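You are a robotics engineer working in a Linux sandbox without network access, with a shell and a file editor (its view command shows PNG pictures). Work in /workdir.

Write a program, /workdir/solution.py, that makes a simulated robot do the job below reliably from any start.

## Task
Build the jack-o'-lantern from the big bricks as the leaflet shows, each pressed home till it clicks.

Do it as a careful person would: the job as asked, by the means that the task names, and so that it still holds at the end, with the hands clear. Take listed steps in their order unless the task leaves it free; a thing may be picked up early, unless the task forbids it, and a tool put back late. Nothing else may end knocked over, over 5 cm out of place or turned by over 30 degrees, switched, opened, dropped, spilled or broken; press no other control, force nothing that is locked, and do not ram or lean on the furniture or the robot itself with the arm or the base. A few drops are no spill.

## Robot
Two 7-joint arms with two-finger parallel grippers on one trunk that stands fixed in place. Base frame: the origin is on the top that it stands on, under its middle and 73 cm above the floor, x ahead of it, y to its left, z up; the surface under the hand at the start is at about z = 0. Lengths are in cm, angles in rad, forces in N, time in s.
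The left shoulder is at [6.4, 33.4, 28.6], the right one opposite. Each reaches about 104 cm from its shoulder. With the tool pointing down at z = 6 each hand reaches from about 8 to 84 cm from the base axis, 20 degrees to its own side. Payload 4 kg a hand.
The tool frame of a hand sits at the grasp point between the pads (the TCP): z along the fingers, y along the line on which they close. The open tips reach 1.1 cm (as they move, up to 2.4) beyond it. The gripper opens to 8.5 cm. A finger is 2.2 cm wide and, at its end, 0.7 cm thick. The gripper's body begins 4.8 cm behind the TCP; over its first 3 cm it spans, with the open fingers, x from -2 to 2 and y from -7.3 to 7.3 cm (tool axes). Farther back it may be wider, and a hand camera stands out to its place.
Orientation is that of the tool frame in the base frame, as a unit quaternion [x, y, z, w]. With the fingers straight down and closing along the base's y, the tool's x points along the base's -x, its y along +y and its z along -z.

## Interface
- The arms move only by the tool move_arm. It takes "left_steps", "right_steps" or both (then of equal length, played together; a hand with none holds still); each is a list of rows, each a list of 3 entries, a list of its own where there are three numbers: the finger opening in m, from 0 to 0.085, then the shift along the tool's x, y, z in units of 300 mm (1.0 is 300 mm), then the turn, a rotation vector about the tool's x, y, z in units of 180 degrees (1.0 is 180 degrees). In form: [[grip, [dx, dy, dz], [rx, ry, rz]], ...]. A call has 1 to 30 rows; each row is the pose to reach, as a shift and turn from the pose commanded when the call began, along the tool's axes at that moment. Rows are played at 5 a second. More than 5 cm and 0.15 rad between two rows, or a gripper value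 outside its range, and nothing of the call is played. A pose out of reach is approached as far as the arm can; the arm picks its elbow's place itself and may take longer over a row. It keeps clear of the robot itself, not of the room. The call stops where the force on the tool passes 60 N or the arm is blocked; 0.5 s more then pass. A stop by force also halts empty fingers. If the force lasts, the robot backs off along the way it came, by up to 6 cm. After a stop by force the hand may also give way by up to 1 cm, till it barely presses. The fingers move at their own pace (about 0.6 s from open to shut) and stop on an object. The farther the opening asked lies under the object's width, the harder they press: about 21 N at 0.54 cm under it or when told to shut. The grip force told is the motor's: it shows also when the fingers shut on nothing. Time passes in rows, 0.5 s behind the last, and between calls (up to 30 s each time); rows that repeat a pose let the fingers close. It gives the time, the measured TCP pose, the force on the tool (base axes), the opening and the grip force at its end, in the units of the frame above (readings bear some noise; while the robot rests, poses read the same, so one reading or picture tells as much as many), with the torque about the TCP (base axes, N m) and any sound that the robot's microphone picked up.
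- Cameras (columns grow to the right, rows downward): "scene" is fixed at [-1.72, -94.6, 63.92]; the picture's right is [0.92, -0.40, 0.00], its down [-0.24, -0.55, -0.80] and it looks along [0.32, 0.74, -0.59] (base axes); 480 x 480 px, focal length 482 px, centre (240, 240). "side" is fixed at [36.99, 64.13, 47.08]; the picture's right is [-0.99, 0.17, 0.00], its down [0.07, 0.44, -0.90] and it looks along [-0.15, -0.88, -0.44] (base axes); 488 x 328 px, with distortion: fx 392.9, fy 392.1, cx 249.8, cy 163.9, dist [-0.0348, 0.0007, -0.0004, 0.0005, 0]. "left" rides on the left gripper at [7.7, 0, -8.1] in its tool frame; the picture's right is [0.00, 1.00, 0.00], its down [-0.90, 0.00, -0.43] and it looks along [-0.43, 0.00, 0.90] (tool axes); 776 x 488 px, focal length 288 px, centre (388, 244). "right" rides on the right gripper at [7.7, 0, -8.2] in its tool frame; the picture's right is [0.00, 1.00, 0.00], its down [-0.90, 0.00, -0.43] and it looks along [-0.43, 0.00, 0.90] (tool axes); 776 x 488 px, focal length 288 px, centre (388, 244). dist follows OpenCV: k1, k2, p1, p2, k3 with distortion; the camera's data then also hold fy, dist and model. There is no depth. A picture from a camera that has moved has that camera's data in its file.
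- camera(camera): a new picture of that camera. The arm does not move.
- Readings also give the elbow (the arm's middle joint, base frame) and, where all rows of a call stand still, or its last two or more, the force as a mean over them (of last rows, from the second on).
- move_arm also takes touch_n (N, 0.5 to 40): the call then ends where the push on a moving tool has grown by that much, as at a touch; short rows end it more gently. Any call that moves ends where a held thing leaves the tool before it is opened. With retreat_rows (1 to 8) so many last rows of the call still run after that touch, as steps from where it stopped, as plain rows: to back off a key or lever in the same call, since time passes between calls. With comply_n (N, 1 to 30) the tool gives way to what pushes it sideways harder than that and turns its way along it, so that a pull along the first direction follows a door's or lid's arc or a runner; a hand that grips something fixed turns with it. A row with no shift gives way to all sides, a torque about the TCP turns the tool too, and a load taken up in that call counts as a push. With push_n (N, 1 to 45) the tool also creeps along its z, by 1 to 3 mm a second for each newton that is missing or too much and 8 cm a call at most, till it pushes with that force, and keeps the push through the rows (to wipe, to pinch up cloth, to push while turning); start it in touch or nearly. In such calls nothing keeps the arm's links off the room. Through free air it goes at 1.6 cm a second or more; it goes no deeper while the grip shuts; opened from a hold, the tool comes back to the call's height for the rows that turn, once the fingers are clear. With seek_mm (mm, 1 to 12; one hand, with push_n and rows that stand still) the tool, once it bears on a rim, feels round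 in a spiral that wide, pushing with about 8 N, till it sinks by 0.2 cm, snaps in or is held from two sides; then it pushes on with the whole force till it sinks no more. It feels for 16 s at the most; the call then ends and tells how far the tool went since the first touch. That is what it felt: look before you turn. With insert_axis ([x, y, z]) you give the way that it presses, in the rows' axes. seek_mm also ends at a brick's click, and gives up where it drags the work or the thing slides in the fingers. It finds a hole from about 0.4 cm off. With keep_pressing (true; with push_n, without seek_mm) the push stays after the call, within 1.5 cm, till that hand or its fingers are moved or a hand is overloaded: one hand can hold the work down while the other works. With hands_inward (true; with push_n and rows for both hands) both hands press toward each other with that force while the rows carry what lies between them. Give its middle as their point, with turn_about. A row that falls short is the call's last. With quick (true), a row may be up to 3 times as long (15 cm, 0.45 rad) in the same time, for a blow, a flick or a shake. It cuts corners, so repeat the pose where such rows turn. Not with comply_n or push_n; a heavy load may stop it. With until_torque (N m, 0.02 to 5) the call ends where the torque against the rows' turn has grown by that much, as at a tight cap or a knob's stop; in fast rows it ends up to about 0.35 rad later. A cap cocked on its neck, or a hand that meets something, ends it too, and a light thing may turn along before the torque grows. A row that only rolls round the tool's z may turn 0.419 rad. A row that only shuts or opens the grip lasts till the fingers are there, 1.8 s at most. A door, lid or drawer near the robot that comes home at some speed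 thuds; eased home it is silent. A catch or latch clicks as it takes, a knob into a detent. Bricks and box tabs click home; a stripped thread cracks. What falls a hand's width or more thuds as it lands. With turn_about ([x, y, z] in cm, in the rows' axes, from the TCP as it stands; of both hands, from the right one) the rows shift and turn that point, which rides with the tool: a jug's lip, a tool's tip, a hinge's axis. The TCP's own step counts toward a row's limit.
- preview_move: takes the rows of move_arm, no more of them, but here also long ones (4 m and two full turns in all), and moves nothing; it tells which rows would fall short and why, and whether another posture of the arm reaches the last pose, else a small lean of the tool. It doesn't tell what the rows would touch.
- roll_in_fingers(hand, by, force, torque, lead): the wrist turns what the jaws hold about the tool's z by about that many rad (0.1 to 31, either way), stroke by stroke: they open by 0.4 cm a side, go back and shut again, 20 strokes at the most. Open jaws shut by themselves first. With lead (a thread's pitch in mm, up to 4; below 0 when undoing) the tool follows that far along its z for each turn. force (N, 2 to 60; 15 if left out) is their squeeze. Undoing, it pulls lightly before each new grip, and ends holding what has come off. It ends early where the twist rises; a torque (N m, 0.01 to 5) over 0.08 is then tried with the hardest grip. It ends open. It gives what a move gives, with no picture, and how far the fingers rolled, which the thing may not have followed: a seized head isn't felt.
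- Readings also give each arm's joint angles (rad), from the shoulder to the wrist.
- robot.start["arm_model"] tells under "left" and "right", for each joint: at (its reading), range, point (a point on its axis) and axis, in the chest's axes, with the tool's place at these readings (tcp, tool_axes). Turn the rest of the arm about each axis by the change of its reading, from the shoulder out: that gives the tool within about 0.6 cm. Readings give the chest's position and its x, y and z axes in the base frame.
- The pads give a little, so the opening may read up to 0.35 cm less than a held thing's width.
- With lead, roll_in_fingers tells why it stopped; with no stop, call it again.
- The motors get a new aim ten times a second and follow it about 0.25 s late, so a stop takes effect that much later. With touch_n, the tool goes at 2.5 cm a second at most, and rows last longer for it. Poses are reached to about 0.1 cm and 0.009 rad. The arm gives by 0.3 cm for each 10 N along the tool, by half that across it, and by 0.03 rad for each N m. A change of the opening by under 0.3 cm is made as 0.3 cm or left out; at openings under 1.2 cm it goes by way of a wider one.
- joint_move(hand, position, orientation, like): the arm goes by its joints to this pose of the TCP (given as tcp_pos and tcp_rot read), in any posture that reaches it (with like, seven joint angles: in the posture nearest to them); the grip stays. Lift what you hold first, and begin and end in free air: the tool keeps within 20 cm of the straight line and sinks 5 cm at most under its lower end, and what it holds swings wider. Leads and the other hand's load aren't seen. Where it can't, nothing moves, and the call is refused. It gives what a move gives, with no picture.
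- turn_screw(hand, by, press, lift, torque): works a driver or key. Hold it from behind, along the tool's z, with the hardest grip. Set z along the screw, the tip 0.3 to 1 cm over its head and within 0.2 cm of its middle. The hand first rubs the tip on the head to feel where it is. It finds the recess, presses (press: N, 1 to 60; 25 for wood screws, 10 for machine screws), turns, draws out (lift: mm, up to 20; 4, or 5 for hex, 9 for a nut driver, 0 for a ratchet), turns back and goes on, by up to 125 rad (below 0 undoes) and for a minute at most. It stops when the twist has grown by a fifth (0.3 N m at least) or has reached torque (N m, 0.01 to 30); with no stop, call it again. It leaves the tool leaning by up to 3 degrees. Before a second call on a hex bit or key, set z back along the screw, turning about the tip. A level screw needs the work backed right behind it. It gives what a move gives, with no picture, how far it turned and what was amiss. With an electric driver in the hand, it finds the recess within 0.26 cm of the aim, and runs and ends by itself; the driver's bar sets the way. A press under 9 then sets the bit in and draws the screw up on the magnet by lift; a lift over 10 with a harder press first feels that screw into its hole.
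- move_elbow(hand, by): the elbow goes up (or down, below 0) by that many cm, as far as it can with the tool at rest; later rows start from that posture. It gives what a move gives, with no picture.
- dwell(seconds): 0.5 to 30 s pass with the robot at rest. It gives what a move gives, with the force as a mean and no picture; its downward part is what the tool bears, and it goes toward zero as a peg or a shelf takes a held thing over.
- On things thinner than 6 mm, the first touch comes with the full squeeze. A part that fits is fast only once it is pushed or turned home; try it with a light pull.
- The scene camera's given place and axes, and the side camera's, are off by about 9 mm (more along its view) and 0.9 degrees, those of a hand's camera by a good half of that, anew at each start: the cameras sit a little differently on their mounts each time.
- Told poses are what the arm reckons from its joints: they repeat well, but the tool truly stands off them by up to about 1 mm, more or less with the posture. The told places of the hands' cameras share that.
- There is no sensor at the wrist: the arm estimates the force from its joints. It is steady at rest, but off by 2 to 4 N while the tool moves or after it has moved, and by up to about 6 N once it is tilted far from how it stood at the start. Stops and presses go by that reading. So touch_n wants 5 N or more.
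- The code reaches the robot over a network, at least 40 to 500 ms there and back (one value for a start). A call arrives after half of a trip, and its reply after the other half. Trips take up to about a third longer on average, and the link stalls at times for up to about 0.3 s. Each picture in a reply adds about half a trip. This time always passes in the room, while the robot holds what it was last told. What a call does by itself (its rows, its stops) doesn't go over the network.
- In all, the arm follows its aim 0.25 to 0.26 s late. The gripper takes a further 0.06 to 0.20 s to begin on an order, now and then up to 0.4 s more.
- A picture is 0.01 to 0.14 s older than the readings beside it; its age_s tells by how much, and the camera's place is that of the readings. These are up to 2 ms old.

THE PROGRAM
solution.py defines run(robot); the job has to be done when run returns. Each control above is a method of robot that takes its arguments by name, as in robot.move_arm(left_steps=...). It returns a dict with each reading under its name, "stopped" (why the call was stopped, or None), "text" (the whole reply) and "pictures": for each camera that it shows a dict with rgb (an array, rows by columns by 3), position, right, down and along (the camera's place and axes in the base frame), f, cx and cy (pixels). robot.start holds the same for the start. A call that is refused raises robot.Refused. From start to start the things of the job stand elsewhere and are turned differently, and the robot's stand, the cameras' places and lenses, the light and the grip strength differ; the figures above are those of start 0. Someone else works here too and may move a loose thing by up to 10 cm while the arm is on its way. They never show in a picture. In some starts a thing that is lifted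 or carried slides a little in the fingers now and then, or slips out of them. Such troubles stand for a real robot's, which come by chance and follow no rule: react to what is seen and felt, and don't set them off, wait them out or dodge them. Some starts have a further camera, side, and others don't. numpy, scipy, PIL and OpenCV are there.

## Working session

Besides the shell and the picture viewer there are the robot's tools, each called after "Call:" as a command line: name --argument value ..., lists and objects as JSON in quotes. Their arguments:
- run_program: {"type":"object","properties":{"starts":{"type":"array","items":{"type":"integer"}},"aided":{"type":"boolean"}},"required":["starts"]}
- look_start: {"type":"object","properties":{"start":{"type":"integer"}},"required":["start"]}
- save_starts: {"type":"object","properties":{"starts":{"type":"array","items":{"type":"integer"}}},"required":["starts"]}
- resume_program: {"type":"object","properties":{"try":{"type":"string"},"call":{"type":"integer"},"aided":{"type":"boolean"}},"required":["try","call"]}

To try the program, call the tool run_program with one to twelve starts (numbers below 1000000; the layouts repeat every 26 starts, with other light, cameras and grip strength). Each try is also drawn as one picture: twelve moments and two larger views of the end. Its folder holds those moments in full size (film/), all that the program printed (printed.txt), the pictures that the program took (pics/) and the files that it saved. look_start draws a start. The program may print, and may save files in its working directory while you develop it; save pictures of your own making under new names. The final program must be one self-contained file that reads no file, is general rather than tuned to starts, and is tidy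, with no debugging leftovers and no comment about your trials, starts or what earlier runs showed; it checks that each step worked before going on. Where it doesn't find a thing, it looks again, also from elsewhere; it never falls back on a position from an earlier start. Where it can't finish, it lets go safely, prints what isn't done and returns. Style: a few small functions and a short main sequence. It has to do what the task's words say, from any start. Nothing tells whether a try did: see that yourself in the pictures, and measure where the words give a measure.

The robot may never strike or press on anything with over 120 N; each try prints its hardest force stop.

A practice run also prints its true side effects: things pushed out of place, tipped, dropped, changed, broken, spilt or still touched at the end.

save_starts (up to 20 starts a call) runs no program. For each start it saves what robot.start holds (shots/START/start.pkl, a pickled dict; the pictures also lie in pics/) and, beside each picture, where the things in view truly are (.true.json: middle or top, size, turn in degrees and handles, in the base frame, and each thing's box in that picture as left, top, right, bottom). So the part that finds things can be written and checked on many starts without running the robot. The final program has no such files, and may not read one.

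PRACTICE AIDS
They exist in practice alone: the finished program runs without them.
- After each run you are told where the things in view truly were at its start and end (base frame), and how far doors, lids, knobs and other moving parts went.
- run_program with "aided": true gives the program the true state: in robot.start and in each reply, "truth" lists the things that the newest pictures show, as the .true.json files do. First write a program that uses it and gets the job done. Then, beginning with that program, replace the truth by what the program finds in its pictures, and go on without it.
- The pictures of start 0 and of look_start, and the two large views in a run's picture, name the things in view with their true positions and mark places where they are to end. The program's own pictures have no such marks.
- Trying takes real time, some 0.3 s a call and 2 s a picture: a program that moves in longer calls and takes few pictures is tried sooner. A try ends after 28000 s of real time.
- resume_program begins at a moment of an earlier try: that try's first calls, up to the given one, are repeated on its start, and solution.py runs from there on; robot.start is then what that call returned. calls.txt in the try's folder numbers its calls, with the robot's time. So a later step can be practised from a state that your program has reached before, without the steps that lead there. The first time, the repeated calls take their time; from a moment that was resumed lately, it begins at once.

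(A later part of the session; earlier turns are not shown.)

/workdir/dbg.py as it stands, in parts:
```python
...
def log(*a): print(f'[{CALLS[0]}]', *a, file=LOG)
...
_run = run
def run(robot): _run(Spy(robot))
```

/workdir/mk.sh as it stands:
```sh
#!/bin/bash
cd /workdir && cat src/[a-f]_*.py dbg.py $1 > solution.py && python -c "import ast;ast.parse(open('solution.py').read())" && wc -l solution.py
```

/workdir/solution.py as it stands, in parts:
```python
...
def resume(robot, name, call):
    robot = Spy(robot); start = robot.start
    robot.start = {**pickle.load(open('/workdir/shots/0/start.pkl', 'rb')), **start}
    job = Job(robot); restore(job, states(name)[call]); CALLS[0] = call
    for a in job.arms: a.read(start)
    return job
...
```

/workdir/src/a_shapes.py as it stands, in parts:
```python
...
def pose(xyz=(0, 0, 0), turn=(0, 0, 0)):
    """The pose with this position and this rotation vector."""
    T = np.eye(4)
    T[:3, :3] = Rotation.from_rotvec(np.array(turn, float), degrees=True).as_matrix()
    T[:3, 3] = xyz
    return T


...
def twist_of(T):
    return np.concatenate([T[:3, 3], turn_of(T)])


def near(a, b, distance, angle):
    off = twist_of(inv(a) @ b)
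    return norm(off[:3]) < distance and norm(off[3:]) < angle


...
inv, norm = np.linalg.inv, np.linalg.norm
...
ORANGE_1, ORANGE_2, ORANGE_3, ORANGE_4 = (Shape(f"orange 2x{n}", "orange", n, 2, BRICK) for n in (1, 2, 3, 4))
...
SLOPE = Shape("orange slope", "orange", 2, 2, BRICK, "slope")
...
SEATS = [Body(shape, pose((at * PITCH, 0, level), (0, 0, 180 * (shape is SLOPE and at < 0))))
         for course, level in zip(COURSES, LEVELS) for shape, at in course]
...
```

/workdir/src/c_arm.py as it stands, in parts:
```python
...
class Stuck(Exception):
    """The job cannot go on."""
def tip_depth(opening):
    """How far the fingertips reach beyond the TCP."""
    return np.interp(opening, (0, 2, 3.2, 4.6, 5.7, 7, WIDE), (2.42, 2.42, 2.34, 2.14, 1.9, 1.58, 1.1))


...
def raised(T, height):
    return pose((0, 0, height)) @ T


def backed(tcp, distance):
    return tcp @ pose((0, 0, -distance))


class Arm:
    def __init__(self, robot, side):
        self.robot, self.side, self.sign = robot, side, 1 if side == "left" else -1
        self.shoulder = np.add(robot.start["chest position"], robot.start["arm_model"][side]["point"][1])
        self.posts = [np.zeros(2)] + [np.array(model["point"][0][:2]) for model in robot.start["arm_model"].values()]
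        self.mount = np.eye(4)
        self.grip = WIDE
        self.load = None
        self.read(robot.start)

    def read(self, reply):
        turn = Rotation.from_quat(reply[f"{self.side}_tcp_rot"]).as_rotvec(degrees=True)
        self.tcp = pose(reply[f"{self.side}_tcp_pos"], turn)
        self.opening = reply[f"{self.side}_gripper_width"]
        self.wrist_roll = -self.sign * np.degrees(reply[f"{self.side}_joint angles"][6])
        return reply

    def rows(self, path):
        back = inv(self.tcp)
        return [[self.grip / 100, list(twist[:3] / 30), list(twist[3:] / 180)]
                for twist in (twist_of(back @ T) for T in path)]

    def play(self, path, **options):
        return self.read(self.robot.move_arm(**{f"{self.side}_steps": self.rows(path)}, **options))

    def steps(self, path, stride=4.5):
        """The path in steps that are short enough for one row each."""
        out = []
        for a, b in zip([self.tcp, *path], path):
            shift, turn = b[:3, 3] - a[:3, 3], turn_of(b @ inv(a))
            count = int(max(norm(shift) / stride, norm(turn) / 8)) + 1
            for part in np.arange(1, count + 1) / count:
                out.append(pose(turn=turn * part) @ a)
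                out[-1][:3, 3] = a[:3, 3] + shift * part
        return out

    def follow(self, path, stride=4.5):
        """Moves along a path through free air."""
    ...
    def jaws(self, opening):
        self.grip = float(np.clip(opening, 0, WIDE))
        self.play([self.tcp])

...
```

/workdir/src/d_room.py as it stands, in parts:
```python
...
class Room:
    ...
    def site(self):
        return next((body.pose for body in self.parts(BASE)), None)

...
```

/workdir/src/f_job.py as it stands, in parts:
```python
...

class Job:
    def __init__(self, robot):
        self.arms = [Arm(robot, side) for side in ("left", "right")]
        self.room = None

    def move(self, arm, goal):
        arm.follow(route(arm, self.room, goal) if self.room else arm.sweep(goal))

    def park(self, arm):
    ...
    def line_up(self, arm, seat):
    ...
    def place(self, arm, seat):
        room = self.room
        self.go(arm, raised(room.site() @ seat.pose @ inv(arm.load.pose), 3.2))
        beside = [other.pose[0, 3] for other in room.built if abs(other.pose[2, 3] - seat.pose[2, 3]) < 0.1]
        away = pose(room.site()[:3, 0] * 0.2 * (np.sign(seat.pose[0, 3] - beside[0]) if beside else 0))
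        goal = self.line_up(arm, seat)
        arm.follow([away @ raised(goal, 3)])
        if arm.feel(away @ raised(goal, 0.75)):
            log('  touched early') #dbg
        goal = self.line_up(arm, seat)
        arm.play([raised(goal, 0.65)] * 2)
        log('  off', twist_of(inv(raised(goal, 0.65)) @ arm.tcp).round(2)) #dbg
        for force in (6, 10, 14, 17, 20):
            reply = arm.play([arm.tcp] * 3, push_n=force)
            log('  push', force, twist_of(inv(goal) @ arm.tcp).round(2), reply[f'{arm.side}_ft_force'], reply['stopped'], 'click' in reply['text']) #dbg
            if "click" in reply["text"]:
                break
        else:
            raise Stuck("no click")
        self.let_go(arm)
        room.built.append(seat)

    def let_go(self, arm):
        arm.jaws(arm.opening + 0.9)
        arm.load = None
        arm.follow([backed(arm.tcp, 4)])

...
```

Call:
resume_program --try "014_start0" --call 69

```text
start 0: the program ran to its end; ended at 224 s after 60 calls; force stops 0; side effects: wj pumpkin is still touched; picture: runs/016_start0/film.png
truly, at the start (base frame, cm): green base plate middle [31.0, -23.6, 1.4], turned -89.0 degrees; orange two-by-three brick middle [41.5, -49.2, 2.1], turned -165.0 degrees; orange two-by-three brick middle [20.0, -48.6, 2.1], turned 137.0 degrees; orange two-by-two brick middle [19.7, -54.7, 2.1], turned 11.0 degrees; black two-by-four brick middle [45.1, -3.3, 2.1], turned -41.0 degrees; orange two-by-two brick middle [44.9, -37.0, 2.1], turned -45.0 degrees; orange two-by-three brick middle [21.1, -16.5, 2.1], turned 133.0 degrees; yellow two-by-two brick middle [46.7, -30.7, 2.1], turned -16.0 degrees; orange two-by-three brick middle [27.0, -50.7, 2.1], turned 167.0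 degrees; orange one-by-two brick middle [30.3, 5.8, 2.1], turned 6.0 degrees; black two-by-two brick middle [32.9, -6.4, 2.1], turned 58.0 degrees; orange two-by-two brick middle [47.6, -51.3, 2.1], turned 120.0 degrees; black two-by-two brick middle [23.6, -1.3, 2.1], turned 69.0 degrees; orange one-by-two brick middle [18.2, -1.6, 2.1], turned 46.0 degrees; orange two-by-two sloped brick middle [20.7, -8.8, 2.1], turned 180.0 degrees; orange two-by-four brick middle [46.3, 13.2, 2.1], turned 81.0 degrees
truly, at the end (base frame, cm): green base plate middle [31.7, -24.1, 1.4], turned -92.0 degrees; orange two-by-three brick middle [41.5, -49.2, 2.1], turned -165.0 degrees; orange two-by-three brick middle [20.0, -48.6, 2.1], turned 137.0 degrees; orange two-by-two brick middle [19.7, -54.7, 2.1], turned 11.0 degrees; black two-by-four brick middle [45.1, -3.3, 2.1], turned -41.0 degrees; orange two-by-two brick middle [44.9, -37.0, 2.1], turned -45.0 degrees; orange two-by-three brick middle [31.8, -21.6, 4.1], turned 88.0 degrees; yellow two-by-two brick middle [46.7, -30.7, 2.1], turned -16.0 degrees; orange two-by-three brick middle [27.0, -50.7, 2.1], turned 167.0 degrees; orange one-by-two brick middle [30.3, 5.8, 2.1], turned 6.0 degrees; black two-by-two brick middle [32.9, -6.4, 2.1], turned 58.0 degrees; orange two-by-two brick middle [47.6, -51.3, 2.1], turned 120.0 degrees; black two-by-two brick middle [23.6, -1.3, 2.1], turned 69.0 degrees; orange one-by-two brick middle [18.2, -1.6, 2.1], turned 46.0 degrees; orange two-by-two sloped brick middle [20.7, -8.8, 2.1], turned 180.0 degrees; orange two-by-four brick middle [46.3, 13.2, 2.1], turned 81.0 degrees
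(0.2, 0) [0.22 0.08] [ 0.24  0.06 -0.36 -0.01 -0.27  0.01] [1.2, 0.4, 5.6] False
(0.15, 0) [ 0.21 -0.08] [ 0.21 -0.07 -0.36 -0.04 -0.27 -0.38] [-0.9, 0.2, 5.2] False
(0.1, 0) [ 0.17 -0.05] [ 0.24 -0.06 -0.36  0.09 -0.12 -0.37] [1.7, 0.3, 4.4] False
(0.05, 0) [0.1  0.05] [ 0.12  0.02 -0.36  0.04 -0.22  0.27] [1.6, -0.1, 2.1] False
(0, 0) [ 0.05 -0.04] [ 0.07 -0.03 -0.36 -0.08  0.26 -0.32] [1.0, -1.2, 2.2] False
(-0.05, 0) [-0.08  0.02] [-0.05 -0.01 -0.26  0.22  0.32  0.12] [0.1, -1.0, 0.7] False
(-0.1, 0) [-0.09  0.02] [-0.07  0.01 -0.26  0.   -0.37 -0.14] [0.8, 0.7, 5.3] False
(-0.15, 0) [-0.1   0.01] [-0.02 -0.03 -0.34 -0.18  0.07 -0.21] [1.7, -0.5, 4.8] False
(-0.2, 0) [-0.12 -0.01] [-0.18 -0.    0.    0.12 -0.2   0.17] [1.2, -3.0, 0.5] False
(0, 0.15) [0.07 0.1 ] [ 0.04  0.14 -0.34  0.07 -0.27 -0.15] [0.7, 1.6, 4.1] False
(0, 0.1) [-0.    0.09] [ 0.1   0.03 -0.26  0.18 -0.22 -0.12] [2.3, -0.1, 3.2] False
(0, 0.05) [ 0.03 -0.03] [ 0.1  -0.04 -0.19 -0.17  0.02  0.11] [3.0, -0.7, 3.7] False
(0, -0.05) [ 0.05 -0.07] [ 0.02 -0.06  0.11  0.02 -0.13  0.38] [1.4, -1.1, 0.5] False
(0, -0.1) [ 0.04 -0.12] [ 0.06 -0.11 -0.31  0.14  0.07 -0.46] [2.1, -0.7, 0.1] False
(0, -0.15) [-0.04 -0.16] [ 0.01 -0.16 -0.2  -0.05  0.54  0.13] [0.9, -0.8, 2.8] False
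```

```bash
cd /workdir && python - <<'EOF'
s=open('exp2.py').read()
res=s[:s.index('def run(robot)')]
open('dbg.py','a').write(res)
EOF
cat > exp2.py <<'EOF'
def run(robot):
    job = resume(robot, '014_start0', 69); arm = job.arms[0]; seat = SEATS[0]
    global log
    keep = log; log = lambda *a: None
    rng = np.random.default_rng(1)
    goal = job.line_up(arm, seat)
    for k in range(36):
        d = rng.uniform(-0.13, 0.13, 2) * [(1, 0.3), (0.3, 1)][k % 2]
        arm.play([raised(goal @ pose((*d, 0)), 0.6)] * 2)
        a = twist_of(inv(goal) @ arm.tcp).round(2)
        r = arm.play([backed(arm.tcp, -z) for z in (0.15, 0.3, 0.4, 0.5, 0.55, 0.55, 0.55)])
        b = twist_of(inv(goal) @ arm.tcp).round(2)
        arm.play([backed(arm.tcp, 1.0)] * 2)
        old, goal = goal, job.line_up(arm, seat)
        keep(a[:2], b, r['left_mean force'], 'shift', twist_of(inv(old) @ goal)[[0, 1, 5]].round(2), 'click' if 'click' in r['text'] else '')
        if 'click' in r['text']: break
EOF
./mk.sh exp2.py
```

```text
1140 solution.py
```

Call:
resume_program --try "014_start0" --call 69

```text
start 0: the program ran to its end; ended at 342 s after 145 calls; force stops 0; side effects: wj pumpkin is still touched; picture: runs/017_start0/film.png
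truly, at the start (base frame, cm): green base plate middle [31.0, -23.6, 1.4], turned -89.0 degrees; orange two-by-three brick middle [41.5, -49.2, 2.1], turned -165.0 degrees; orange two-by-three brick middle [20.0, -48.6, 2.1], turned 137.0 degrees; orange two-by-two brick middle [19.7, -54.7, 2.1], turned 11.0 degrees; black two-by-four brick middle [45.1, -3.3, 2.1], turned -41.0 degrees; orange two-by-two brick middle [44.9, -37.0, 2.1], turned -45.0 degrees; orange two-by-three brick middle [21.1, -16.5, 2.1], turned 133.0 degrees; yellow two-by-two brick middle [46.7, -30.7, 2.1], turned -16.0 degrees; orange two-by-three brick middle [27.0, -50.7, 2.1], turned 167.0 degrees; orange one-by-two brick middle [30.3, 5.8, 2.1], turned 6.0 degrees; black two-by-two brick middle [32.9, -6.4, 2.1], turned 58.0 degrees; orange two-by-two brick middle [47.6, -51.3, 2.1], turned 120.0 degrees; black two-by-two brick middle [23.6, -1.3, 2.1], turned 69.0 degrees; orange one-by-two brick middle [18.2, -1.6, 2.1], turned 46.0 degrees; orange two-by-two sloped brick middle [20.7, -8.8, 2.1], turned 180.0 degrees; orange two-by-four brick middle [46.3, 13.2, 2.1], turned 81.0 degrees
truly, at the end (base frame, cm): green base plate middle [31.3, -24.2, 1.4], turned -93.0 degrees; orange two-by-three brick middle [41.5, -49.2, 2.1], turned -165.0 degrees; orange two-by-three brick middle [20.0, -48.6, 2.1], turned 137.0 degrees; orange two-by-two brick middle [19.7, -54.7, 2.1], turned 11.0 degrees; black two-by-four brick middle [45.1, -3.3, 2.1], turned -41.0 degrees; orange two-by-two brick middle [44.9, -37.0, 2.1], turned -45.0 degrees; orange two-by-three brick middle [31.4, -21.8, 3.9], turned 87.0 degrees; yellow two-by-two brick middle [46.7, -30.7, 2.1], turned -16.0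 degrees; orange two-by-three brick middle [27.0, -50.7, 2.1], turned 167.0 degrees; orange one-by-two brick middle [30.3, 5.8, 2.1], turned 6.0 degrees; black two-by-two brick middle [32.9, -6.4, 2.1], turned 58.0 degrees; orange two-by-two brick middle [47.6, -51.3, 2.1], turned 120.0 degrees; black two-by-two brick middle [23.6, -1.3, 2.1], turned 69.0 degrees; orange one-by-two brick middle [18.2, -1.6, 2.1], turned 46.0 degrees; orange two-by-two sloped brick middle [20.7, -8.8, 2.1], turned 180.0 degrees; orange two-by-four brick middle [46.3, 13.2, 2.1], turned 81.0 degrees
```

```bash
cd /workdir && cat runs/017_start0/log.txt
```

```text
[74] [0.06 0.06] [ 0.08  0.04 -0.36  0.07 -0.18 -0.31] [0.25, 1.73, 5.39] shift [-0.03  0.02 -0.08] 
[78] [-0.05  0.13] [-0.    0.09 -0.36 -0.06  0.05 -0.22] [0.67, -0.09, 5.51] shift [ 0.01 -0.    0.04] 
[82] [-0.08 -0.05] [-0.   -0.05 -0.26 -0.09  0.09 -0.11] [-0.02, 1.31, 4.6] shift [ 0.07 -0.05 -0.05] 
[86] [0.07 0.03] [ 0.01 -0.01 -0.06  0.07 -0.15  0.27] [0.79, 0.34, 0.16] shift [-0.1   0.19  0.18] 
[90] [ 0.08 -0.01] [ 0.11 -0.04 -0.29  0.06 -0.11  0.09] [1.24, -0.17, 3.49] shift [ 0.17 -0.05  0.12] 
[94] [-0.04  0.01] [-0.04  0.01 -0.09  0.15 -0.29 -0.12] [0.56, 0.19, -0.68] shift [-0.11  0.04 -0.71] 
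[98] [-0.03  0.04] [ 0.02  0.03 -0.18 -0.14  0.24  0.19] [1.17, -0.83, 1.76] shift [0.01 0.02 0.36] 
[102] [-0.01  0.03] [ 0.01  0.01 -0.24  0.09  0.04 -0.17] [1.43, 1.35, 3.97] shift [ 0.07  0.02 -0.08] 
[106] [-0.05  0.  ] [-0.12  0.01 -0.13  0.03 -0.16 -0.08] [1.41, -0.33, -1.61] shift [ 0.24 -0.02  0.1 ] 
[110] [ 0.01 -0.03] [ 0.01 -0.02 -0.14  0.05 -0.08 -0.19] [1.15, -1.17, 0.22] shift [0.04 0.08 0.11] 
[114] [ 0.07 -0.05] [ 0.11 -0.04 -0.05 -0.15  0.07  0.18] [0.95, -0.86, -0.86] shift [-0.05 -0.08  0.26] 
[118] [-0.06  0.1 ] [-0.02  0.11 -0.09 -0.32  0.21 -0.08] [1.49, -0.39, 1.05] shift [-0.01  0.16  0.01] 
[122] [ 0.13 -0.  ] [ 0.14 -0.   -0.35  0.07  0.06 -0.08] [2.43, 1.44, 4.2] shift [ 0.02 -0.02  0.  ] 
[126] [ 0.05 -0.08] [ 0.03 -0.08 -0.37 -0.11 -0.25 -0.16] [1.85, -0.02, 5.01] shift [0.   0.01 0.04] 
[130] [-0.05  0.05] [-0.03 -0.01 -0.27  0.18  0.08  0.2 ] [0.71, 0.45, 4.56] shift [-0.07  0.03  0.38] 
[134] [ 0.1  -0.04] [ 0.12 -0.03 -0.37 -0.09 -0.21 -0.02] [-0.47, 0.87, 4.53] shift [0.01 0.01 0.05] 
[138] [0.04 0.08] [ 0.1   0.08 -0.38  0.15 -0.09 -0.07] [-0.9, 1.91, 4.79] shift [ 0.01 -0.01 -0.  ] 
[142] [0.04 0.1 ] [ 0.06  0.09 -0.38  0.13 -0.23 -0.06] [1.21, 1.43, 6.34] shift [-0.01 -0.   -0.03] 
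[146] [-0.11  0.06] [-0.06  0.03 -0.27  0.09  0.02 -0.03] [1.62, 1.85, 3.05] shift [-0.04  0.02  0.03] 
[150] [-0.01 -0.11] [ 0.03 -0.07 -0.08  0.05 -0.11 -0.06] [0.6, -1.31, 0.18] shift [ 0.02  0.02 -0.58] 
[154] [0.05 0.09] [ 0.1   0.04 -0.23  0.11 -0.12  0.04] [0.83, 0.97, 3.32] shift [ 0.03 -0.13  0.97] 
[158] [0.03 0.  ] [-0.02  0.02 -0.05  0.03  0.5   0.04] [0.7, 0.22, 0.49] shift [-0.14 -0.13  0.09] 
[162] [0.09 0.08] [ 0.08 -0.01 -0.15 -0.13 -0.13 -0.05] [1.74, -0.43, 1.57] shift [0.08 0.04 0.12] 
[166] [0.03 0.07] [ 0.08  0.04 -0.34  0.08 -0.01 -0.17] [0.36, 2.36, 4.72] shift [ 0.01 -0.01  0.01] 
[170] [-0.13  0.04] [-0.09  0.02 -0.25 -0.01 -0.15  0.3 ] [1.34, 0.22, 2.89] shift [-0.03 -0.2   0.49] 
[174] [0.04 0.08] [ 0.06  0.08 -0.07  0.01 -0.12 -0.02] [0.45, 0.87, 0.86] shift [ 0.11  0.11 -0.03] 
[178] [-0.07  0.01] [-0.06 -0.02 -0.27  0.11  0.1  -0.07] [1.05, 0.52, 3.33] shift [ 0.   -0.09  0.81] 
[182] [-0.09 -0.07] [-0.01 -0.09 -0.06  0.02  0.01  0.17] [1.44, 0.33, -0.95] shift [ 0.01 -0.09  0.29] 
[186] [0.07 0.01] [ 0.09 -0.01 -0.13 -0.08  0.23 -0.12] [-0.37, -0.71, 1.46] shift [ 0.11 -0.01  0.06] 
[190] [0.01 0.02] [ 0.02  0.02 -0.37  0.17 -0.16 -0.18] [-0.15, 0.6, 4.63] shift [0.01 0.01 0.  ] 
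[194] [-0.09 -0.04] [-0.04 -0.07 -0.26 -0.38 -0.04  0.3 ] [-0.17, -0.05, 4.95] shift [-0.03 -0.08  0.61] 
[198] [0.08 0.03] [ 0.04  0.03 -0.09  0.09 -0.31 -0.38] [0.58, -0.54, -1.37] shift [-0.14 -0.09  0.11] 
[202] [ 0.11 -0.01] [ 0.12  0.01 -0.07  0.22  0.28 -0.09] [0.88, -0.61, 0.5] shift [ 0.25 -0.01 -0.03] 
[206] [-0.01 -0.05] [-0.01 -0.03 -0.24  0.   -0.06 -0.07] [1.14, 1.27, 4.12] shift [-0.05 -0.03  0.29] 
[210] [0.12 0.  ] [ 0.14  0.   -0.2  -0.18  0.17  0.3 ] [-0.81, -1.08, 0.21] shift [ 0.03 -0.05  0.8 ] 
[214] [ 0.06 -0.05] [ 0.05 -0.07 -0.14  0.08  0.18 -0.1 ] [0.63, 0.9, 3.83] shift [ 0.03 -0.08 -0.1 ] 
```

```bash
cd /workdir && python - <<'EOF'
p='src/f_job.py'; s=open(p).read()
old=s[s.index("        for force in (6, 10"):s.index("        self.let_go(arm)\n        room.built")]
new='''        reply = arm.play([arm.tcp] * 2, push_n=18, seek_mm=2)
        log('  seek', twist_of(inv(goal) @ arm.tcp).round(2), reply[f'{arm.side}_ft_force'], [l for l in reply['text'].split('\\n') if not l.startswith(('left_', 'right_', 'chest', 'left joints', 'right joints'))]) #dbg
        if "click" not in reply["text"]:
            self.let_go(arm)
            top = room.site() @ seat.pose @ pose((press_point(seat), 0, seat.shape.height))
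            arm.jaws(0.9)
            tcp = arm.tcp.copy()
            tcp[:3, 3] = top[:3, 3] + (0, 0, tip_depth(0.9))
            arm.follow([raised(tcp, 1.2)])
            for force in (10, 20, 28, 36, 44):
                reply = arm.play([arm.tcp] * 3, push_n=force)
                log('  press', force, twist_of(inv(tcp) @ arm.tcp).round(2), reply[f'{arm.side}_ft_force'], reply['stopped'], 'click' in reply['text']) #dbg
                if "click" in reply["text"]:
                    break
            else:
                raise Stuck("no click")
'''
s=s.replace(old,new)
s=s.replace("class Job:",'''def press_point(seat):
    outward = np.sign(seat.pose[0, 3] * seat.pose[0, 0])
    return -0.8 * outward * (seat.shape is ORANGE_2) - 0.8 * (seat.shape is SLOPE)


class Job:''')
open(p,'w').write(s)
EOF
./mk.sh
```

```text
1138 solution.py
```

Call:
run_program --starts '[0]'

```text
start 0: the program crashed; ended at 196 s after 80 calls; force stops 0; side effects: wj pumpkin is still touched; picture: runs/018_start0/film.png
truly, at the start (base frame, cm): green base plate middle [31.0, -23.6, 1.4], turned -89.0 degrees; orange two-by-three brick middle [41.5, -49.2, 2.1], turned -165.0 degrees; orange two-by-three brick middle [20.0, -48.6, 2.1], turned 137.0 degrees; orange two-by-two brick middle [19.7, -54.7, 2.1], turned 11.0 degrees; black two-by-four brick middle [45.1, -3.3, 2.1], turned -41.0 degrees; orange two-by-two brick middle [44.9, -37.0, 2.1], turned -45.0 degrees; orange two-by-three brick middle [21.1, -16.5, 2.1], turned 133.0 degrees; yellow two-by-two brick middle [46.7, -30.7, 2.1], turned -16.0 degrees; orange two-by-three brick middle [27.0, -50.7, 2.1], turned 167.0 degrees; orange one-by-two brick middle [30.3, 5.8, 2.1], turned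 6.0 degrees; black two-by-two brick middle [32.9, -6.4, 2.1], turned 58.0 degrees; orange two-by-two brick middle [47.6, -51.3, 2.1], turned 120.0 degrees; black two-by-two brick middle [23.6, -1.3, 2.1], turned 69.0 degrees; orange one-by-two brick middle [18.2, -1.6, 2.1], turned 46.0 degrees; orange two-by-two sloped brick middle [20.7, -8.8, 2.1], turned 180.0 degrees; orange two-by-four brick middle [46.3, 13.2, 2.1], turned 81.0 degrees
truly, at the end (base frame, cm): green base plate middle [31.0, -23.9, 1.4], turned -88.0 degrees; orange two-by-three brick middle [41.5, -49.2, 2.1], turned -165.0 degrees; orange two-by-three brick middle [20.0, -48.6, 2.1], turned 137.0 degrees; orange two-by-two brick middle [19.7, -54.7, 2.1], turned 11.0 degrees; black two-by-four brick middle [45.1, -3.3, 2.1], turned -41.0 degrees; orange two-by-two brick middle [44.9, -37.0, 2.1], turned -45.0 degrees; orange two-by-three brick middle [30.9, -21.8, 3.1], turned 91.0 degrees; yellow two-by-two brick middle [46.7, -30.7, 2.1], turned -16.0 degrees; orange two-by-three brick middle [27.0, -50.7, 2.1], turned 167.0 degrees; orange one-by-two brick middle [30.3, 5.8, 2.1], turned 6.0 degrees; black two-by-two brick middle [32.9, -6.4, 2.1], turned 58.0 degrees; orange two-by-two brick middle [47.6, -51.3, 2.1], turned 120.0 degrees; black two-by-two brick middle [23.6, -1.3, 2.1], turned 69.0 degrees; orange one-by-two brick middle [18.2, -1.6, 2.1], turned 46.0 degrees; orange two-by-two sloped brick middle [20.7, -8.8, 2.1], turned 180.0 degrees; orange two-by-four brick middle [46.3, 13.2, 2.1], turned 81.0 degrees
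mount [-0.22  0.41 -0.16  0.2  -0.3  -0.02] 6 rms 0.26 level 0.5
mount [-0.23  0.42 -0.15  0.21 -0.33  0.11] 6 rms 0.25 level 0.6
mount [ 0.46 -0.3  -0.41  0.44 -0.43  0.02] 6 rms 0.17 level -0.3
mount [ 0.47 -0.29 -0.41  0.44 -0.44  0.02] 6 rms 0.17 level -0.3
Traceback (most recent call last):
  File "solution.py", line 1132, in run
    def run(robot): _run(Spy(robot))
                    ~~~~^^^^^^^^^^^^
  File "solution.py", line 1084, in run
    job.place(plan.arm, seat)
    ~~~~~~~~~^^^^^^^^^^^^^^^^
  File "solution.py", line 1056, in place
    raise Stuck("no click")
<run_path>.Stuck: no click
```

```bash
cd /workdir && grep -v 'hold\|site' runs/018_start0/log.txt
```

```text
[58] take orange 2x3 [ 21.2 -16.6   1.8] left  tilt 0
[69]   off [ 0.    0.01 -0.06  0.01 -0.13  0.06]
[70]   seek [ 0.27  0.07 -0.33  0.24  0.27  0.95] [3.6, 0.0, 7.2] ['clock: 183.9', 'the left tool went since the first touch: [-0.14, -0.17, -0.02]']
[76]   press 10 [ 0.07 -0.04 -0.86 -0.    0.    0.  ] [1.0, 1.6, 8.6] None False
[77]   press 20 [ 0.17 -0.07 -0.85 -0.    0.    0.  ] [-0.4, 4.7, 18.7] None False
[78]   press 28 [ 0.22 -0.11 -0.85  0.08  0.08  0.  ] [-1.4, 6.6, 27.7] None False
[79]   press 36 [ 0.25 -0.12 -0.85  0.08  0.08  0.  ] [-2.4, 9.0, 35.2] None False
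[80]   press 44 [ 0.33 -0.17 -0.86 -0.    0.16  0.  ] [-3.6, 10.2, 44.8] None False
```

```bash
cd /workdir && python - <<'EOF'
p='src/c_arm.py'; s=open(p).read()
s=s.replace('''        self.read(robot.start)

''','''        self.read(robot.start)
        self.aim = self.tcp

''')
s=s.replace("        back = inv(self.tcp)\n        return [[self.grip","        back = inv(self.aim)\n        return [[self.grip")
s=s.replace('''        return self.read(self.robot.move_arm(**{f"{self.side}_steps": self.rows(path)}, **options))
''','''        """Plays one row for each pose. Rows count from the commanded pose, round which the measured one scatters."""
        reply = self.read(self.robot.move_arm(**{f"{self.side}_steps": self.rows(path)}, **options))
        off = twist_of(inv(path[-1]) @ self.tcp)
        self.aim = path[-1] @ pose(0.3 * off[:3], 0.3 * off[3:]) if near(path[-1], self.tcp, 0.15, 1) else self.tcp
        return reply
''')
s=s.replace("zip([self.tcp, *path], path)","zip([self.aim, *path], path)").replace("self.play([self.tcp])","self.play([self.aim])")
open(p,'w').write(s)
p='src/f_job.py'; s=open(p).read()
old=s[s.index("        goal = self.line_up(arm, seat)\n        arm.play([raised(goal, 0.65)]"):s.index('        if "click" not in reply["text"]:')]
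new='''        for attempt in range(8):
            goal = self.line_up(arm, seat)
            arm.play([raised(goal, 0.6)] * 2)
            log('  off', twist_of(inv(raised(goal, 0.6)) @ arm.tcp).round(2)) #dbg
            for force in (6, 10, 14, 18):
                reply = arm.play([arm.aim] * 4, push_n=force)
                depth = twist_of(inv(goal) @ arm.tcp)[2]
                log('  push', force, twist_of(inv(goal) @ arm.tcp).round(2), reply[f'{arm.side}_ft_force'], reply['stopped'], 'click' in reply['text']) #dbg
                if "click" in reply["text"] or force >= 14 and depth < -0.2:
                    break
            if "click" in reply["text"] or depth > -0.2:
                break
            arm.play([backed(arm.aim, z) for z in (0.4, 0.8, 1.2, 1.4)])
            arm.play([raised(goal, 0.8)])
'''
s=s.replace(old,new)
open(p,'w').write(s)
EOF
./mk.sh
```

```text
1152 solution.py
```

Call:
run_program --starts '[0]'

```text
start 0: the program crashed; ended at 250 s after 126 calls; force stops 0; side effects: none; picture: runs/019_start0/film.png
truly, at the start (base frame, cm): green base plate middle [31.0, -23.6, 1.4], turned -89.0 degrees; orange two-by-three brick middle [41.5, -49.2, 2.1], turned -165.0 degrees; orange two-by-three brick middle [20.0, -48.6, 2.1], turned 137.0 degrees; orange two-by-two brick middle [19.7, -54.7, 2.1], turned 11.0 degrees; black two-by-four brick middle [45.1, -3.3, 2.1], turned -41.0 degrees; orange two-by-two brick middle [44.9, -37.0, 2.1], turned -45.0 degrees; orange two-by-three brick middle [21.1, -16.5, 2.1], turned 133.0 degrees; yellow two-by-two brick middle [46.7, -30.7, 2.1], turned -16.0 degrees; orange two-by-three brick middle [27.0, -50.7, 2.1], turned 167.0 degrees; orange one-by-two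 brick middle [30.3, 5.8, 2.1], turned 6.0 degrees; black two-by-two brick middle [32.9, -6.4, 2.1], turned 58.0 degrees; orange two-by-two brick middle [47.6, -51.3, 2.1], turned 120.0 degrees; black two-by-two brick middle [23.6, -1.3, 2.1], turned 69.0 degrees; orange one-by-two brick middle [18.2, -1.6, 2.1], turned 46.0 degrees; orange two-by-two sloped brick middle [20.7, -8.8, 2.1], turned 180.0 degrees; orange two-by-four brick middle [46.3, 13.2, 2.1], turned 81.0 degrees
truly, at the end (base frame, cm): green base plate middle [31.0, -24.2, 1.4], turned -89.0 degrees; orange two-by-three brick middle [36.0, -51.3, 2.1], turned -164.0 degrees; orange two-by-three brick middle [20.0, -48.6, 2.1], turned 137.0 degrees; orange two-by-two brick middle [19.7, -54.7, 2.1], turned 11.0 degrees; black two-by-four brick middle [45.1, -3.3, 2.1], turned -41.0 degrees; orange two-by-two brick middle [44.9, -37.0, 2.1], turned -45.0 degrees; orange two-by-three brick middle [30.9, -21.8, 2.7], turned 91.0 degrees; yellow two-by-two brick middle [46.7, -30.7, 2.1], turned -16.0 degrees; orange two-by-three brick middle [27.0, -50.7, 2.1], turned 167.0 degrees; orange one-by-two brick middle [30.3, 5.8, 2.1], turned 6.0 degrees; black two-by-two brick middle [32.9, -6.4, 2.1], turned 58.0 degrees; orange two-by-two brick middle [47.6, -51.3, 2.1], turned 120.0 degrees; black two-by-two brick middle [23.6, -1.3, 2.1], turned 69.0 degrees; orange one-by-two brick middle [18.2, -1.6, 2.1], turned 46.0 degrees; orange two-by-two sloped brick middle [20.7, -8.8, 2.1], turned 180.0 degrees; orange two-by-four brick middle [46.3, 13.2, 2.1], turned 81.0 degrees
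mount [-0.28  0.43 -0.16  0.21 -0.14 -0.05] 5 rms 0.31 level 0.4
mount [-0.25  0.42 -0.17  0.19 -0.23 -0.01] 6 rms 0.3 level 0.6
mount [ 0.47 -0.28 -0.41  0.45 -0.43  0.02] 6 rms 0.18 level -0.2
mount [ 0.47 -0.28 -0.41  0.45 -0.43  0.02] 6 rms 0.18 level -0.2
Traceback (most recent call last):
  File "solution.py", line 1146, in run
    def run(robot): _run(Spy(robot))
                    ~~~~^^^^^^^^^^^^
  File "solution.py", line 1094, in run
    plan = job.fetch(seat)
  File "solution.py", line 998, in fetch
    self.take(plan)
    ~~~~~~~~~^^^^^^
  File "solution.py", line 1010, in take
    raise Blocked(f"the jaws closed to {arm.opening:.1f} cm")
<run_path>.Blocked: the jaws closed to 1.9 cm
```

```bash
cd /workdir && grep -v 'hold\|site' runs/019_start0/log.txt
```

```text
[58] take orange 2x3 [ 21.1 -16.6   1.8] left  tilt 0
[69]   off [ 0.   -0.    0.01 -0.08 -0.26  0.01]
[70]   push 6 [ 0.07 -0.03 -0.29 -0.   -0.34  0.01] [1.4, 2.2, 7.7] None False
[71]   push 10 [ 0.12 -0.05 -0.28 -0.   -0.34  0.01] [1.0, 3.3, 10.0] None False
[72]   push 14 [ 0.19 -0.06 -0.27 -0.09 -0.09  0.01] [-1.0, 4.8, 14.9] None False
[76]   off [ 0.02  0.02 -0.03  0.39  0.11  0.05]
[77]   push 6 [ 0.07 -0.04 -0.34  0.23 -0.05  0.05] [0.4, 1.7, 6.3] None False
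[78]   push 10 [ 0.08 -0.03 -0.31  0.39 -0.05  0.05] [0.8, 2.4, 9.0] None False
[79]   push 14 [ 0.11 -0.04 -0.31  0.3   0.19  0.05] [-0.3, 3.3, 13.7] None False
[83]   off [ 0.06 -0.02 -0.02 -0.19  0.06 -0.01]
[84]   push 6 [ 0.11 -0.02 -0.34  0.22 -0.02 -0.16] [0.3, 1.7, 6.9] None False
[85]   push 10 [ 0.13 -0.02 -0.3   0.22 -0.02 -0.16] [0.0, 2.3, 9.3] None False
[86]   push 14 [ 0.23 -0.06 -0.31  0.06  0.14 -0.16] [-1.1, 5.0, 14.9] None False
[90]   off [ 0.05 -0.01 -0.09  0.21 -0.13 -0.04]
[91]   push 6 [ 0.1  -0.03 -0.35  0.13 -0.37 -0.04] [2.3, 1.0, 6.1] None False
[92]   push 10 [ 0.18 -0.06 -0.34  0.21 -0.29 -0.04] [0.8, 2.3, 9.8] None False
[93]   push 14 [ 0.18 -0.06 -0.34  0.13 -0.05 -0.04] [0.6, 3.4, 14.5] None False
[97]   off [ 0.03 -0.07 -0.02 -0.08 -0.24  0.07]
[98]   push 6 [ 0.14 -0.09 -0.37  0.17 -0.15  0.08] [0.8, 0.4, 5.4] None False
[99]   push 10 [ 0.25 -0.1  -0.38  0.16  0.01  0.08] [0.2, 1.4, 9.9] None False
[100]   push 14 [ 0.25 -0.11 -0.37  0.08  0.09  0.08] [-0.5, 2.9, 13.2] None False
[104]   off [-0.03 -0.01 -0.04 -0.42  0.11 -0.1 ]
[105]   push 6 [ 0.17 -0.03 -0.37 -0.1  -0.05 -0.09] [0.7, 1.4, 6.0] None False
[106]   push 10 [ 0.2  -0.03 -0.34 -0.1   0.12 -0.09] [0.1, 2.9, 10.2] None False
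[107]   push 14 [ 0.22 -0.04 -0.34 -0.18  0.2  -0.09] [-0.6, 4.0, 13.8] None False
[111]   off [-0.02 -0.07 -0.04  0.04 -0.02 -0.08]
[112]   push 6 [ 0.09 -0.05 -0.28  0.2  -0.01 -0.08] [1.7, 1.6, 6.3] None False
[113]   push 10 [ 0.1  -0.05 -0.26  0.12  0.07 -0.08] [2.1, 2.5, 9.8] None False
[114]   push 14 [ 0.18 -0.1  -0.02  0.28  0.07 -0.07] [-0.3, 1.2, 12.6] None False
[115]   push 18 [ 0.26 -0.13  0.1   0.28  0.23 -0.07] [-0.5, 2.5, 16.0] None True
[123] take orange 2x3 [ 41.5 -49.2   1.9] right  tilt 0
```

```bash
cd /workdir && sed -i 's/    for a in job.arms: a.read(start)/    for a in job.arms: a.read(start); a.aim = a.tcp/' dbg.py && cat > exp2.py <<'EOF'
def run(robot):
    job = resume(robot, '014_start0', 69); arm = job.arms[0]; seat = SEATS[0]
    global log
    keep = log; log = lambda *a: None
    rng = np.random.default_rng(1)
    goal = job.line_up(arm, seat)
    def P(z, x=0, y=0, a=0): return raised(G @ pose((x, y, 0), (0, 0, a)), z)
    for k in range(72):
        d = rng.normal(0, 0.03, 2); G = goal @ pose((*d, 0))
        S = k % 6
        arm.play([P(0.65)] * 2)
        zs = np.arange(0.55, -0.11, -0.05)
        if S == 0: path = [P(z) for z in zs]
        if S == 1: path = [P(-0.1)]
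        if S == 2: path = [P(z, 0.1 * np.cos(i * np.pi / 2), 0.1 * np.sin(i * np.pi / 2)) for i, z in enumerate(zs)] + [P(-0.1)]
        if S == 3: path = [P(z, a=2 * (-1) ** (i // 2)) for i, z in enumerate(zs)] + [P(-0.1)]
        if S == 4: path = [P(z) for z in (0.2, 0.2, 0.5, 0.15, 0.15, 0.45, 0.1, 0.1, 0.45, 0.05, 0.05, 0.4, -0.1)]
        if S == 5: path = [P(0.3), P(0.15)] + [P(0.15, 0.2 * np.cos(i * np.pi / 3), 0.2 * np.sin(i * np.pi / 3)) for i in range(8)] + [P(0.1), P(-0.1)]
        r = arm.play(path + path[-1:] * 2)
        b = twist_of(inv(goal) @ arm.tcp).round(2)
        arm.play([backed(arm.aim, z) for z in (0.2, 0.4, 0.6, 0.8, 1.0)])
        old, goal = goal, job.line_up(arm, seat)
        keep('S', S, d.round(2), b[:3], r['left_mean force'][2], 'shift', twist_of(inv(old) @ goal)[[0, 1, 5]].round(2), 'click' if 'click' in r['text'] else '')
        if 'click' in r['text']: break
EOF
./mk.sh exp2.py
```

```text
1176 solution.py
```

Call:
resume_program --try "014_start0" --call 69

```text
start 0: the program ran to its end; ended at 660 s after 289 calls; force stops 0; side effects: wj pumpkin is still touched; picture: runs/020_start0/film.png
truly, at the start (base frame, cm): green base plate middle [31.0, -23.6, 1.4], turned -89.0 degrees; orange two-by-three brick middle [41.5, -49.2, 2.1], turned -165.0 degrees; orange two-by-three brick middle [20.0, -48.6, 2.1], turned 137.0 degrees; orange two-by-two brick middle [19.7, -54.7, 2.1], turned 11.0 degrees; black two-by-four brick middle [45.1, -3.3, 2.1], turned -41.0 degrees; orange two-by-two brick middle [44.9, -37.0, 2.1], turned -45.0 degrees; orange two-by-three brick middle [21.1, -16.5, 2.1], turned 133.0 degrees; yellow two-by-two brick middle [46.7, -30.7, 2.1], turned -16.0 degrees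; orange two-by-three brick middle [27.0, -50.7, 2.1], turned 167.0 degrees; orange one-by-two brick middle [30.3, 5.8, 2.1], turned 6.0 degrees; black two-by-two brick middle [32.9, -6.4, 2.1], turned 58.0 degrees; orange two-by-two brick middle [47.6, -51.3, 2.1], turned 120.0 degrees; black two-by-two brick middle [23.6, -1.3, 2.1], turned 69.0 degrees; orange one-by-two brick middle [18.2, -1.6, 2.1], turned 46.0 degrees; orange two-by-two sloped brick middle [20.7, -8.8, 2.1], turned 180.0 degrees; orange two-by-four brick middle [46.3, 13.2, 2.1], turned 81.0 degrees
truly, at the end (base frame, cm): green base plate middle [35.6, -33.3, 2.4], turned -98.0 degrees; orange two-by-three brick middle [41.5, -49.2, 2.1], turned -165.0 degrees; orange two-by-three brick middle [20.0, -48.6, 2.1], turned 137.0 degrees; orange two-by-two brick middle [19.7, -54.7, 2.1], turned 11.0 degrees; black two-by-four brick middle [45.1, -3.3, 2.1], turned -41.0 degrees; orange two-by-two brick middle [44.9, -37.0, 2.1], turned -45.0 degrees; orange two-by-three brick middle [35.9, -30.9, 3.8], turned 83.0 degrees; yellow two-by-two brick middle [46.7, -30.7, 2.1], turned -16.0 degrees; orange two-by-three brick middle [27.0, -50.7, 2.1], turned 167.0 degrees; orange one-by-two brick middle [30.3, 5.8, 2.1], turned 6.0 degrees; black two-by-two brick middle [32.9, -6.4, 2.1], turned 58.0 degrees; orange two-by-two brick middle [47.6, -51.3, 2.1], turned 120.0 degrees; black two-by-two brick middle [23.6, -1.3, 2.1], turned 69.0 degrees; orange one-by-two brick middle [18.2, -1.6, 2.1], turned 46.0 degrees; orange two-by-two sloped brick middle [20.7, -8.8, 2.1], turned 180.0 degrees; orange two-by-four brick middle [46.3, 13.2, 2.1], turned 81.0 degrees
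```

```bash
cd /workdir && sort -s -k3,3 runs/020_start0/log.txt | cut -d' ' -f3-
```

```text
0 [0.01 0.02] [ 0.07  0.07 -0.36] 6.38 shift [-0.02 -0.03  0.04] 
0 [-0.02 -0.  ] [-0.   0.   0.1] -0.2 shift [ 0.04  0.   -0.15] 
0 [-0.08 -0.06] [-0.03 -0.07 -0.17] 5.5 shift [ 0.09  0.08 -0.08] 
0 [-0.02 -0.05] [ 0.02 -0.04 -0.  ] 2.47 shift [ 0.26 -0.3   0.29] 
0 [0.02 0.03] [ 0.01  0.   -0.  ] 1.27 shift [ 0.08 -0.09  1.13] 
0 [0.   0.01] [ 0.07 -0.04 -0.07] 3.67 shift [ 0.14 -0.08  0.21] 
0 [-0.02  0.02] [-0.03  0.02 -0.03] 2.6 shift [ 0.13 -0.11 -0.05] 
0 [0.03 0.02] [ 0.06 -0.01 -0.06] 2.84 shift [ 0.14 -0.14  0.15] 
0 [-0.  0.] [ 0.02 -0.01 -0.08] 1.52 shift [ 0.13 -0.18 -0.08] 
0 [ 0.05 -0.  ] [ 0.12 -0.02 -0.07] 3.96 shift [ 0.19 -0.11  0.02] 
0 [ 0.05 -0.05] [ 0.05 -0.04 -0.07] 2.34 shift [ 0.19  0.08 -0.01] 
0 [-0.01  0.01] [-0.01 -0.02 -0.06] 2.81 shift [ 0.13 -0.31  0.26] 
1 [ 0.01 -0.04] [ 0.13 -0.03 -0.34] 6.57 shift [ 0.02 -0.01  0.02] 
1 [-0.01  0.02] [ 0.01  0.   -0.06] 0.93 shift [ 0.11 -0.14  1.01] 
1 [-0.01 -0.01] [-0.01  0.    0.04] -0.79 shift [ 0.2  -0.07  0.16] 
1 [0.01 0.  ] [ 0.06 -0.   -0.02] 0.44 shift [ 0.06 -0.08  0.79] 
1 [ 0.01 -0.02] [ 0.08 -0.07 -0.17] 3.15 shift [ 0.17 -0.22  0.26] 
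1 [-0.03 -0.03] [ 0.01 -0.03 -0.  ] 3.34 shift [ 0.16 -0.12  0.27] 
1 [0.01 0.03] [ 0.06 -0.   -0.06] 2.45 shift [ 0.12 -0.2  -0.18] 
1 [-0.02 -0.  ] [-0.08  0.04  0.16] -0.8 shift [ 0.2  -0.04 -0.17] 
1 [-0.04  0.01] [-0.05 -0.02  0.11] -0.25 shift [ 0.2  -0.02  0.09] 
1 [-0.02  0.  ] [ 0.04  0.   -0.07] 0.74 shift [ 0.2  -0.06 -0.33] 
1 [-0.07  0.02] [-0.07  0.01  0.21] -0.44 shift [ 0.21  0.07 -0.16] 
1 [-0.01 -0.03] [0.04 0.02 0.04] 1.12 shift [0.06 0.05 0.  ] 
2 [0.03 0.01] [ 0.12  0.04 -0.35] 8.75 shift [ 0.01 -0.06 -0.02] 
2 [ 0.   -0.01] [ 0.06 -0.04 -0.07] 3.7 shift [0.08 0.1  0.28] 
2 [0.01 0.01] [ 0.1  -0.04 -0.13] 3.66 shift [ 0.2  -0.24  0.41] 
2 [-0.04 -0.02] [-0.09  0.01  0.13] 0.14 shift [ 0.2  -0.14 -0.02] 
2 [ 0.02 -0.02] [0.02 0.04 0.05] 1.15 shift [ 0.13 -0.19  0.71] 
2 [ 0.01 -0.01] [ 0.13 -0.11 -0.2 ] 3.72 shift [ 0.17 -0.21  0.09] 
2 [-0.01 -0.04] [ 0.03 -0.02  0.07] 0.59 shift [ 0.2  -0.01 -0.25] 
2 [0.01 0.01] [ 0.05 -0.04 -0.15] 3.63 shift [ 0.27 -0.05 -0.08] 
2 [-0.02  0.03] [ 0.06 -0.01 -0.14] 4.37 shift [ 0.08 -0.17  0.05] 
2 [-0.01  0.03] [ 0.05  0.01 -0.07] 0.48 shift [ 0.25 -0.   -0.33] 
2 [ 0.08 -0.03] [ 0.1  -0.04 -0.08] 3.38 shift [ 0.18 -0.1   0.2 ] 
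2 [-0.01 -0.03] [0.02 0.02 0.07] 0.2 shift [ 0.14 -0.08 -0.04] 
3 [-0.02  0.02] [ 0.15  0.07 -0.35] 7.76 shift [0.02 0.01 0.02] 
3 [-0.02 -0.01] [-0.04 -0.05  0.01] 2.41 shift [ 0.21 -0.25  0.27] 
3 [ 0.06 -0.03] [ 0.08 -0.17 -0.09] 4.48 shift [ 0.08 -0.07  0.21] 
3 [-0.   -0.03] [ 0.07 -0.1  -0.06] 3.95 shift [ 0.16 -0.21  0.43] 
3 [ 0.03 -0.03] [ 0.05 -0.12 -0.08] 3.98 shift [ 0.14 -0.16  0.53] 
3 [0.01 0.02] [-0.03  0.02  0.  ] 0.68 shift [ 0.15  0.01 -0.11] 
3 [-0.   -0.01] [ 0.02 -0.08  0.01] 1.99 shift [ 0.13 -0.09 -0.24] 
3 [0.03 0.01] [-0.01 -0.06 -0.17] 4.55 shift [ 0.13 -0.14  0.52] 
3 [-0.    0.02] [-0.03  0.01  0.05] -0.22 shift [ 0.19 -0.05 -0.45] 
3 [0. 0.] [-0.01 -0.06 -0.01] 3.63 shift [ 0.16 -0.23  0.36] 
3 [-0.04  0.02] [-0.03  0.06  0.02] -1.76 shift [ 0.02  0.19 -1.12] 
3 [ 0.   -0.03] [ 0.01 -0.09  0.09] -1.57 shift [ 0.19 -0.07 -0.22] 
4 [0.01 0.01] [ 0.06  0.   -0.32] 6.41 shift [-0.04 -0.05  0.18] 
4 [ 0.   -0.01] [ 0.09  0.03 -0.01] 1.45 shift [ 0.1  -0.16  1.57] 
4 [-0.01  0.06] [-0.02  0.1   0.15] -0.68 shift [ 0.02  0.1  -0.25] 
4 [-0.  0.] [-0.   -0.03  0.05] 2.52 shift [ 0.09 -0.17  0.06] 
4 [ 0.03 -0.  ] [-0.   -0.02  0.11] -0.21 shift [-0.   -0.05  0.14] 
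4 [-0.05  0.01] [-0.03 -0.02  0.03] 2.53 shift [ 0.08 -0.1  -0.17] 
4 [0.02 0.01] [-0.02  0.03  0.07] -0.73 shift [ 0.2  -0.03 -0.64] 
4 [-0.   -0.01] [ 0.   -0.03  0.05] -0.9 shift [ 0.11 -0.1   1.43] 
4 [0.04 0.01] [ 0.08 -0.    0.04] 1.04 shift [ 0.07 -0.11  1.34] 
4 [-0.02  0.01] [-0.01 -0.01  0.07] -1.88 shift [-0.15 -0.02  0.21] 
4 [-0.03 -0.02] [-0.06 -0.03  0.14] -1.11 shift [ 0.17 -0.07 -0.12] 
4 [-0.03  0.04] [-0.04  0.07  0.09] -1.43 shift [ 0.24  0.03 -0.23] 
5 [0.   0.02] [ 0.1   0.08 -0.23] 4.53 shift [0.02 0.   0.03] 
5 [0.04 0.03] [ 0.1   0.04 -0.14] 3.24 shift [ 0.16 -0.19  0.34] 
5 [0.02 0.02] [ 0.02 -0.01  0.01] 0.66 shift [ 0.15 -0.2   0.34] 
5 [ 0.   -0.02] [ 0.08  0.02 -0.2 ] 4.67 shift [ 0.1  -0.18  0.4 ] 
5 [-0.04 -0.01] [-0.02 -0.01 -0.07] 2.06 shift [ 0.17 -0.23 -0.01] 
5 [ 0.04 -0.01] [ 0.09 -0.06 -0.03] 1.98 shift [ 0.17 -0.12  0.09] 
5 [-0.05 -0.04] [ 0.03 -0.09  0.02] -0.36 shift [ 0.23 -0.08 -0.12] 
5 [ 0.03 -0.07] [ 0.04 -0.11  0.  ] 1.41 shift [ 0.22 -0.06 -0.1 ] 
5 [-0.03 -0.05] [ 0.01 -0.08 -0.02] 0.9 shift [ 0.2  -0.04  0.27] 
5 [-0.03  0.02] [0.   0.01 0.  ] 0.74 shift [ 0.16 -0.02 -0.26] 
5 [-0.01  0.02] [-0.    0.02  0.13] 0.56 shift [-0.05  0.03 -0.18] 
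5 [-0. -0.] [-0.04 -0.07  0.08] -0.55 shift [ 0.14  0.26 -1.47] 
```

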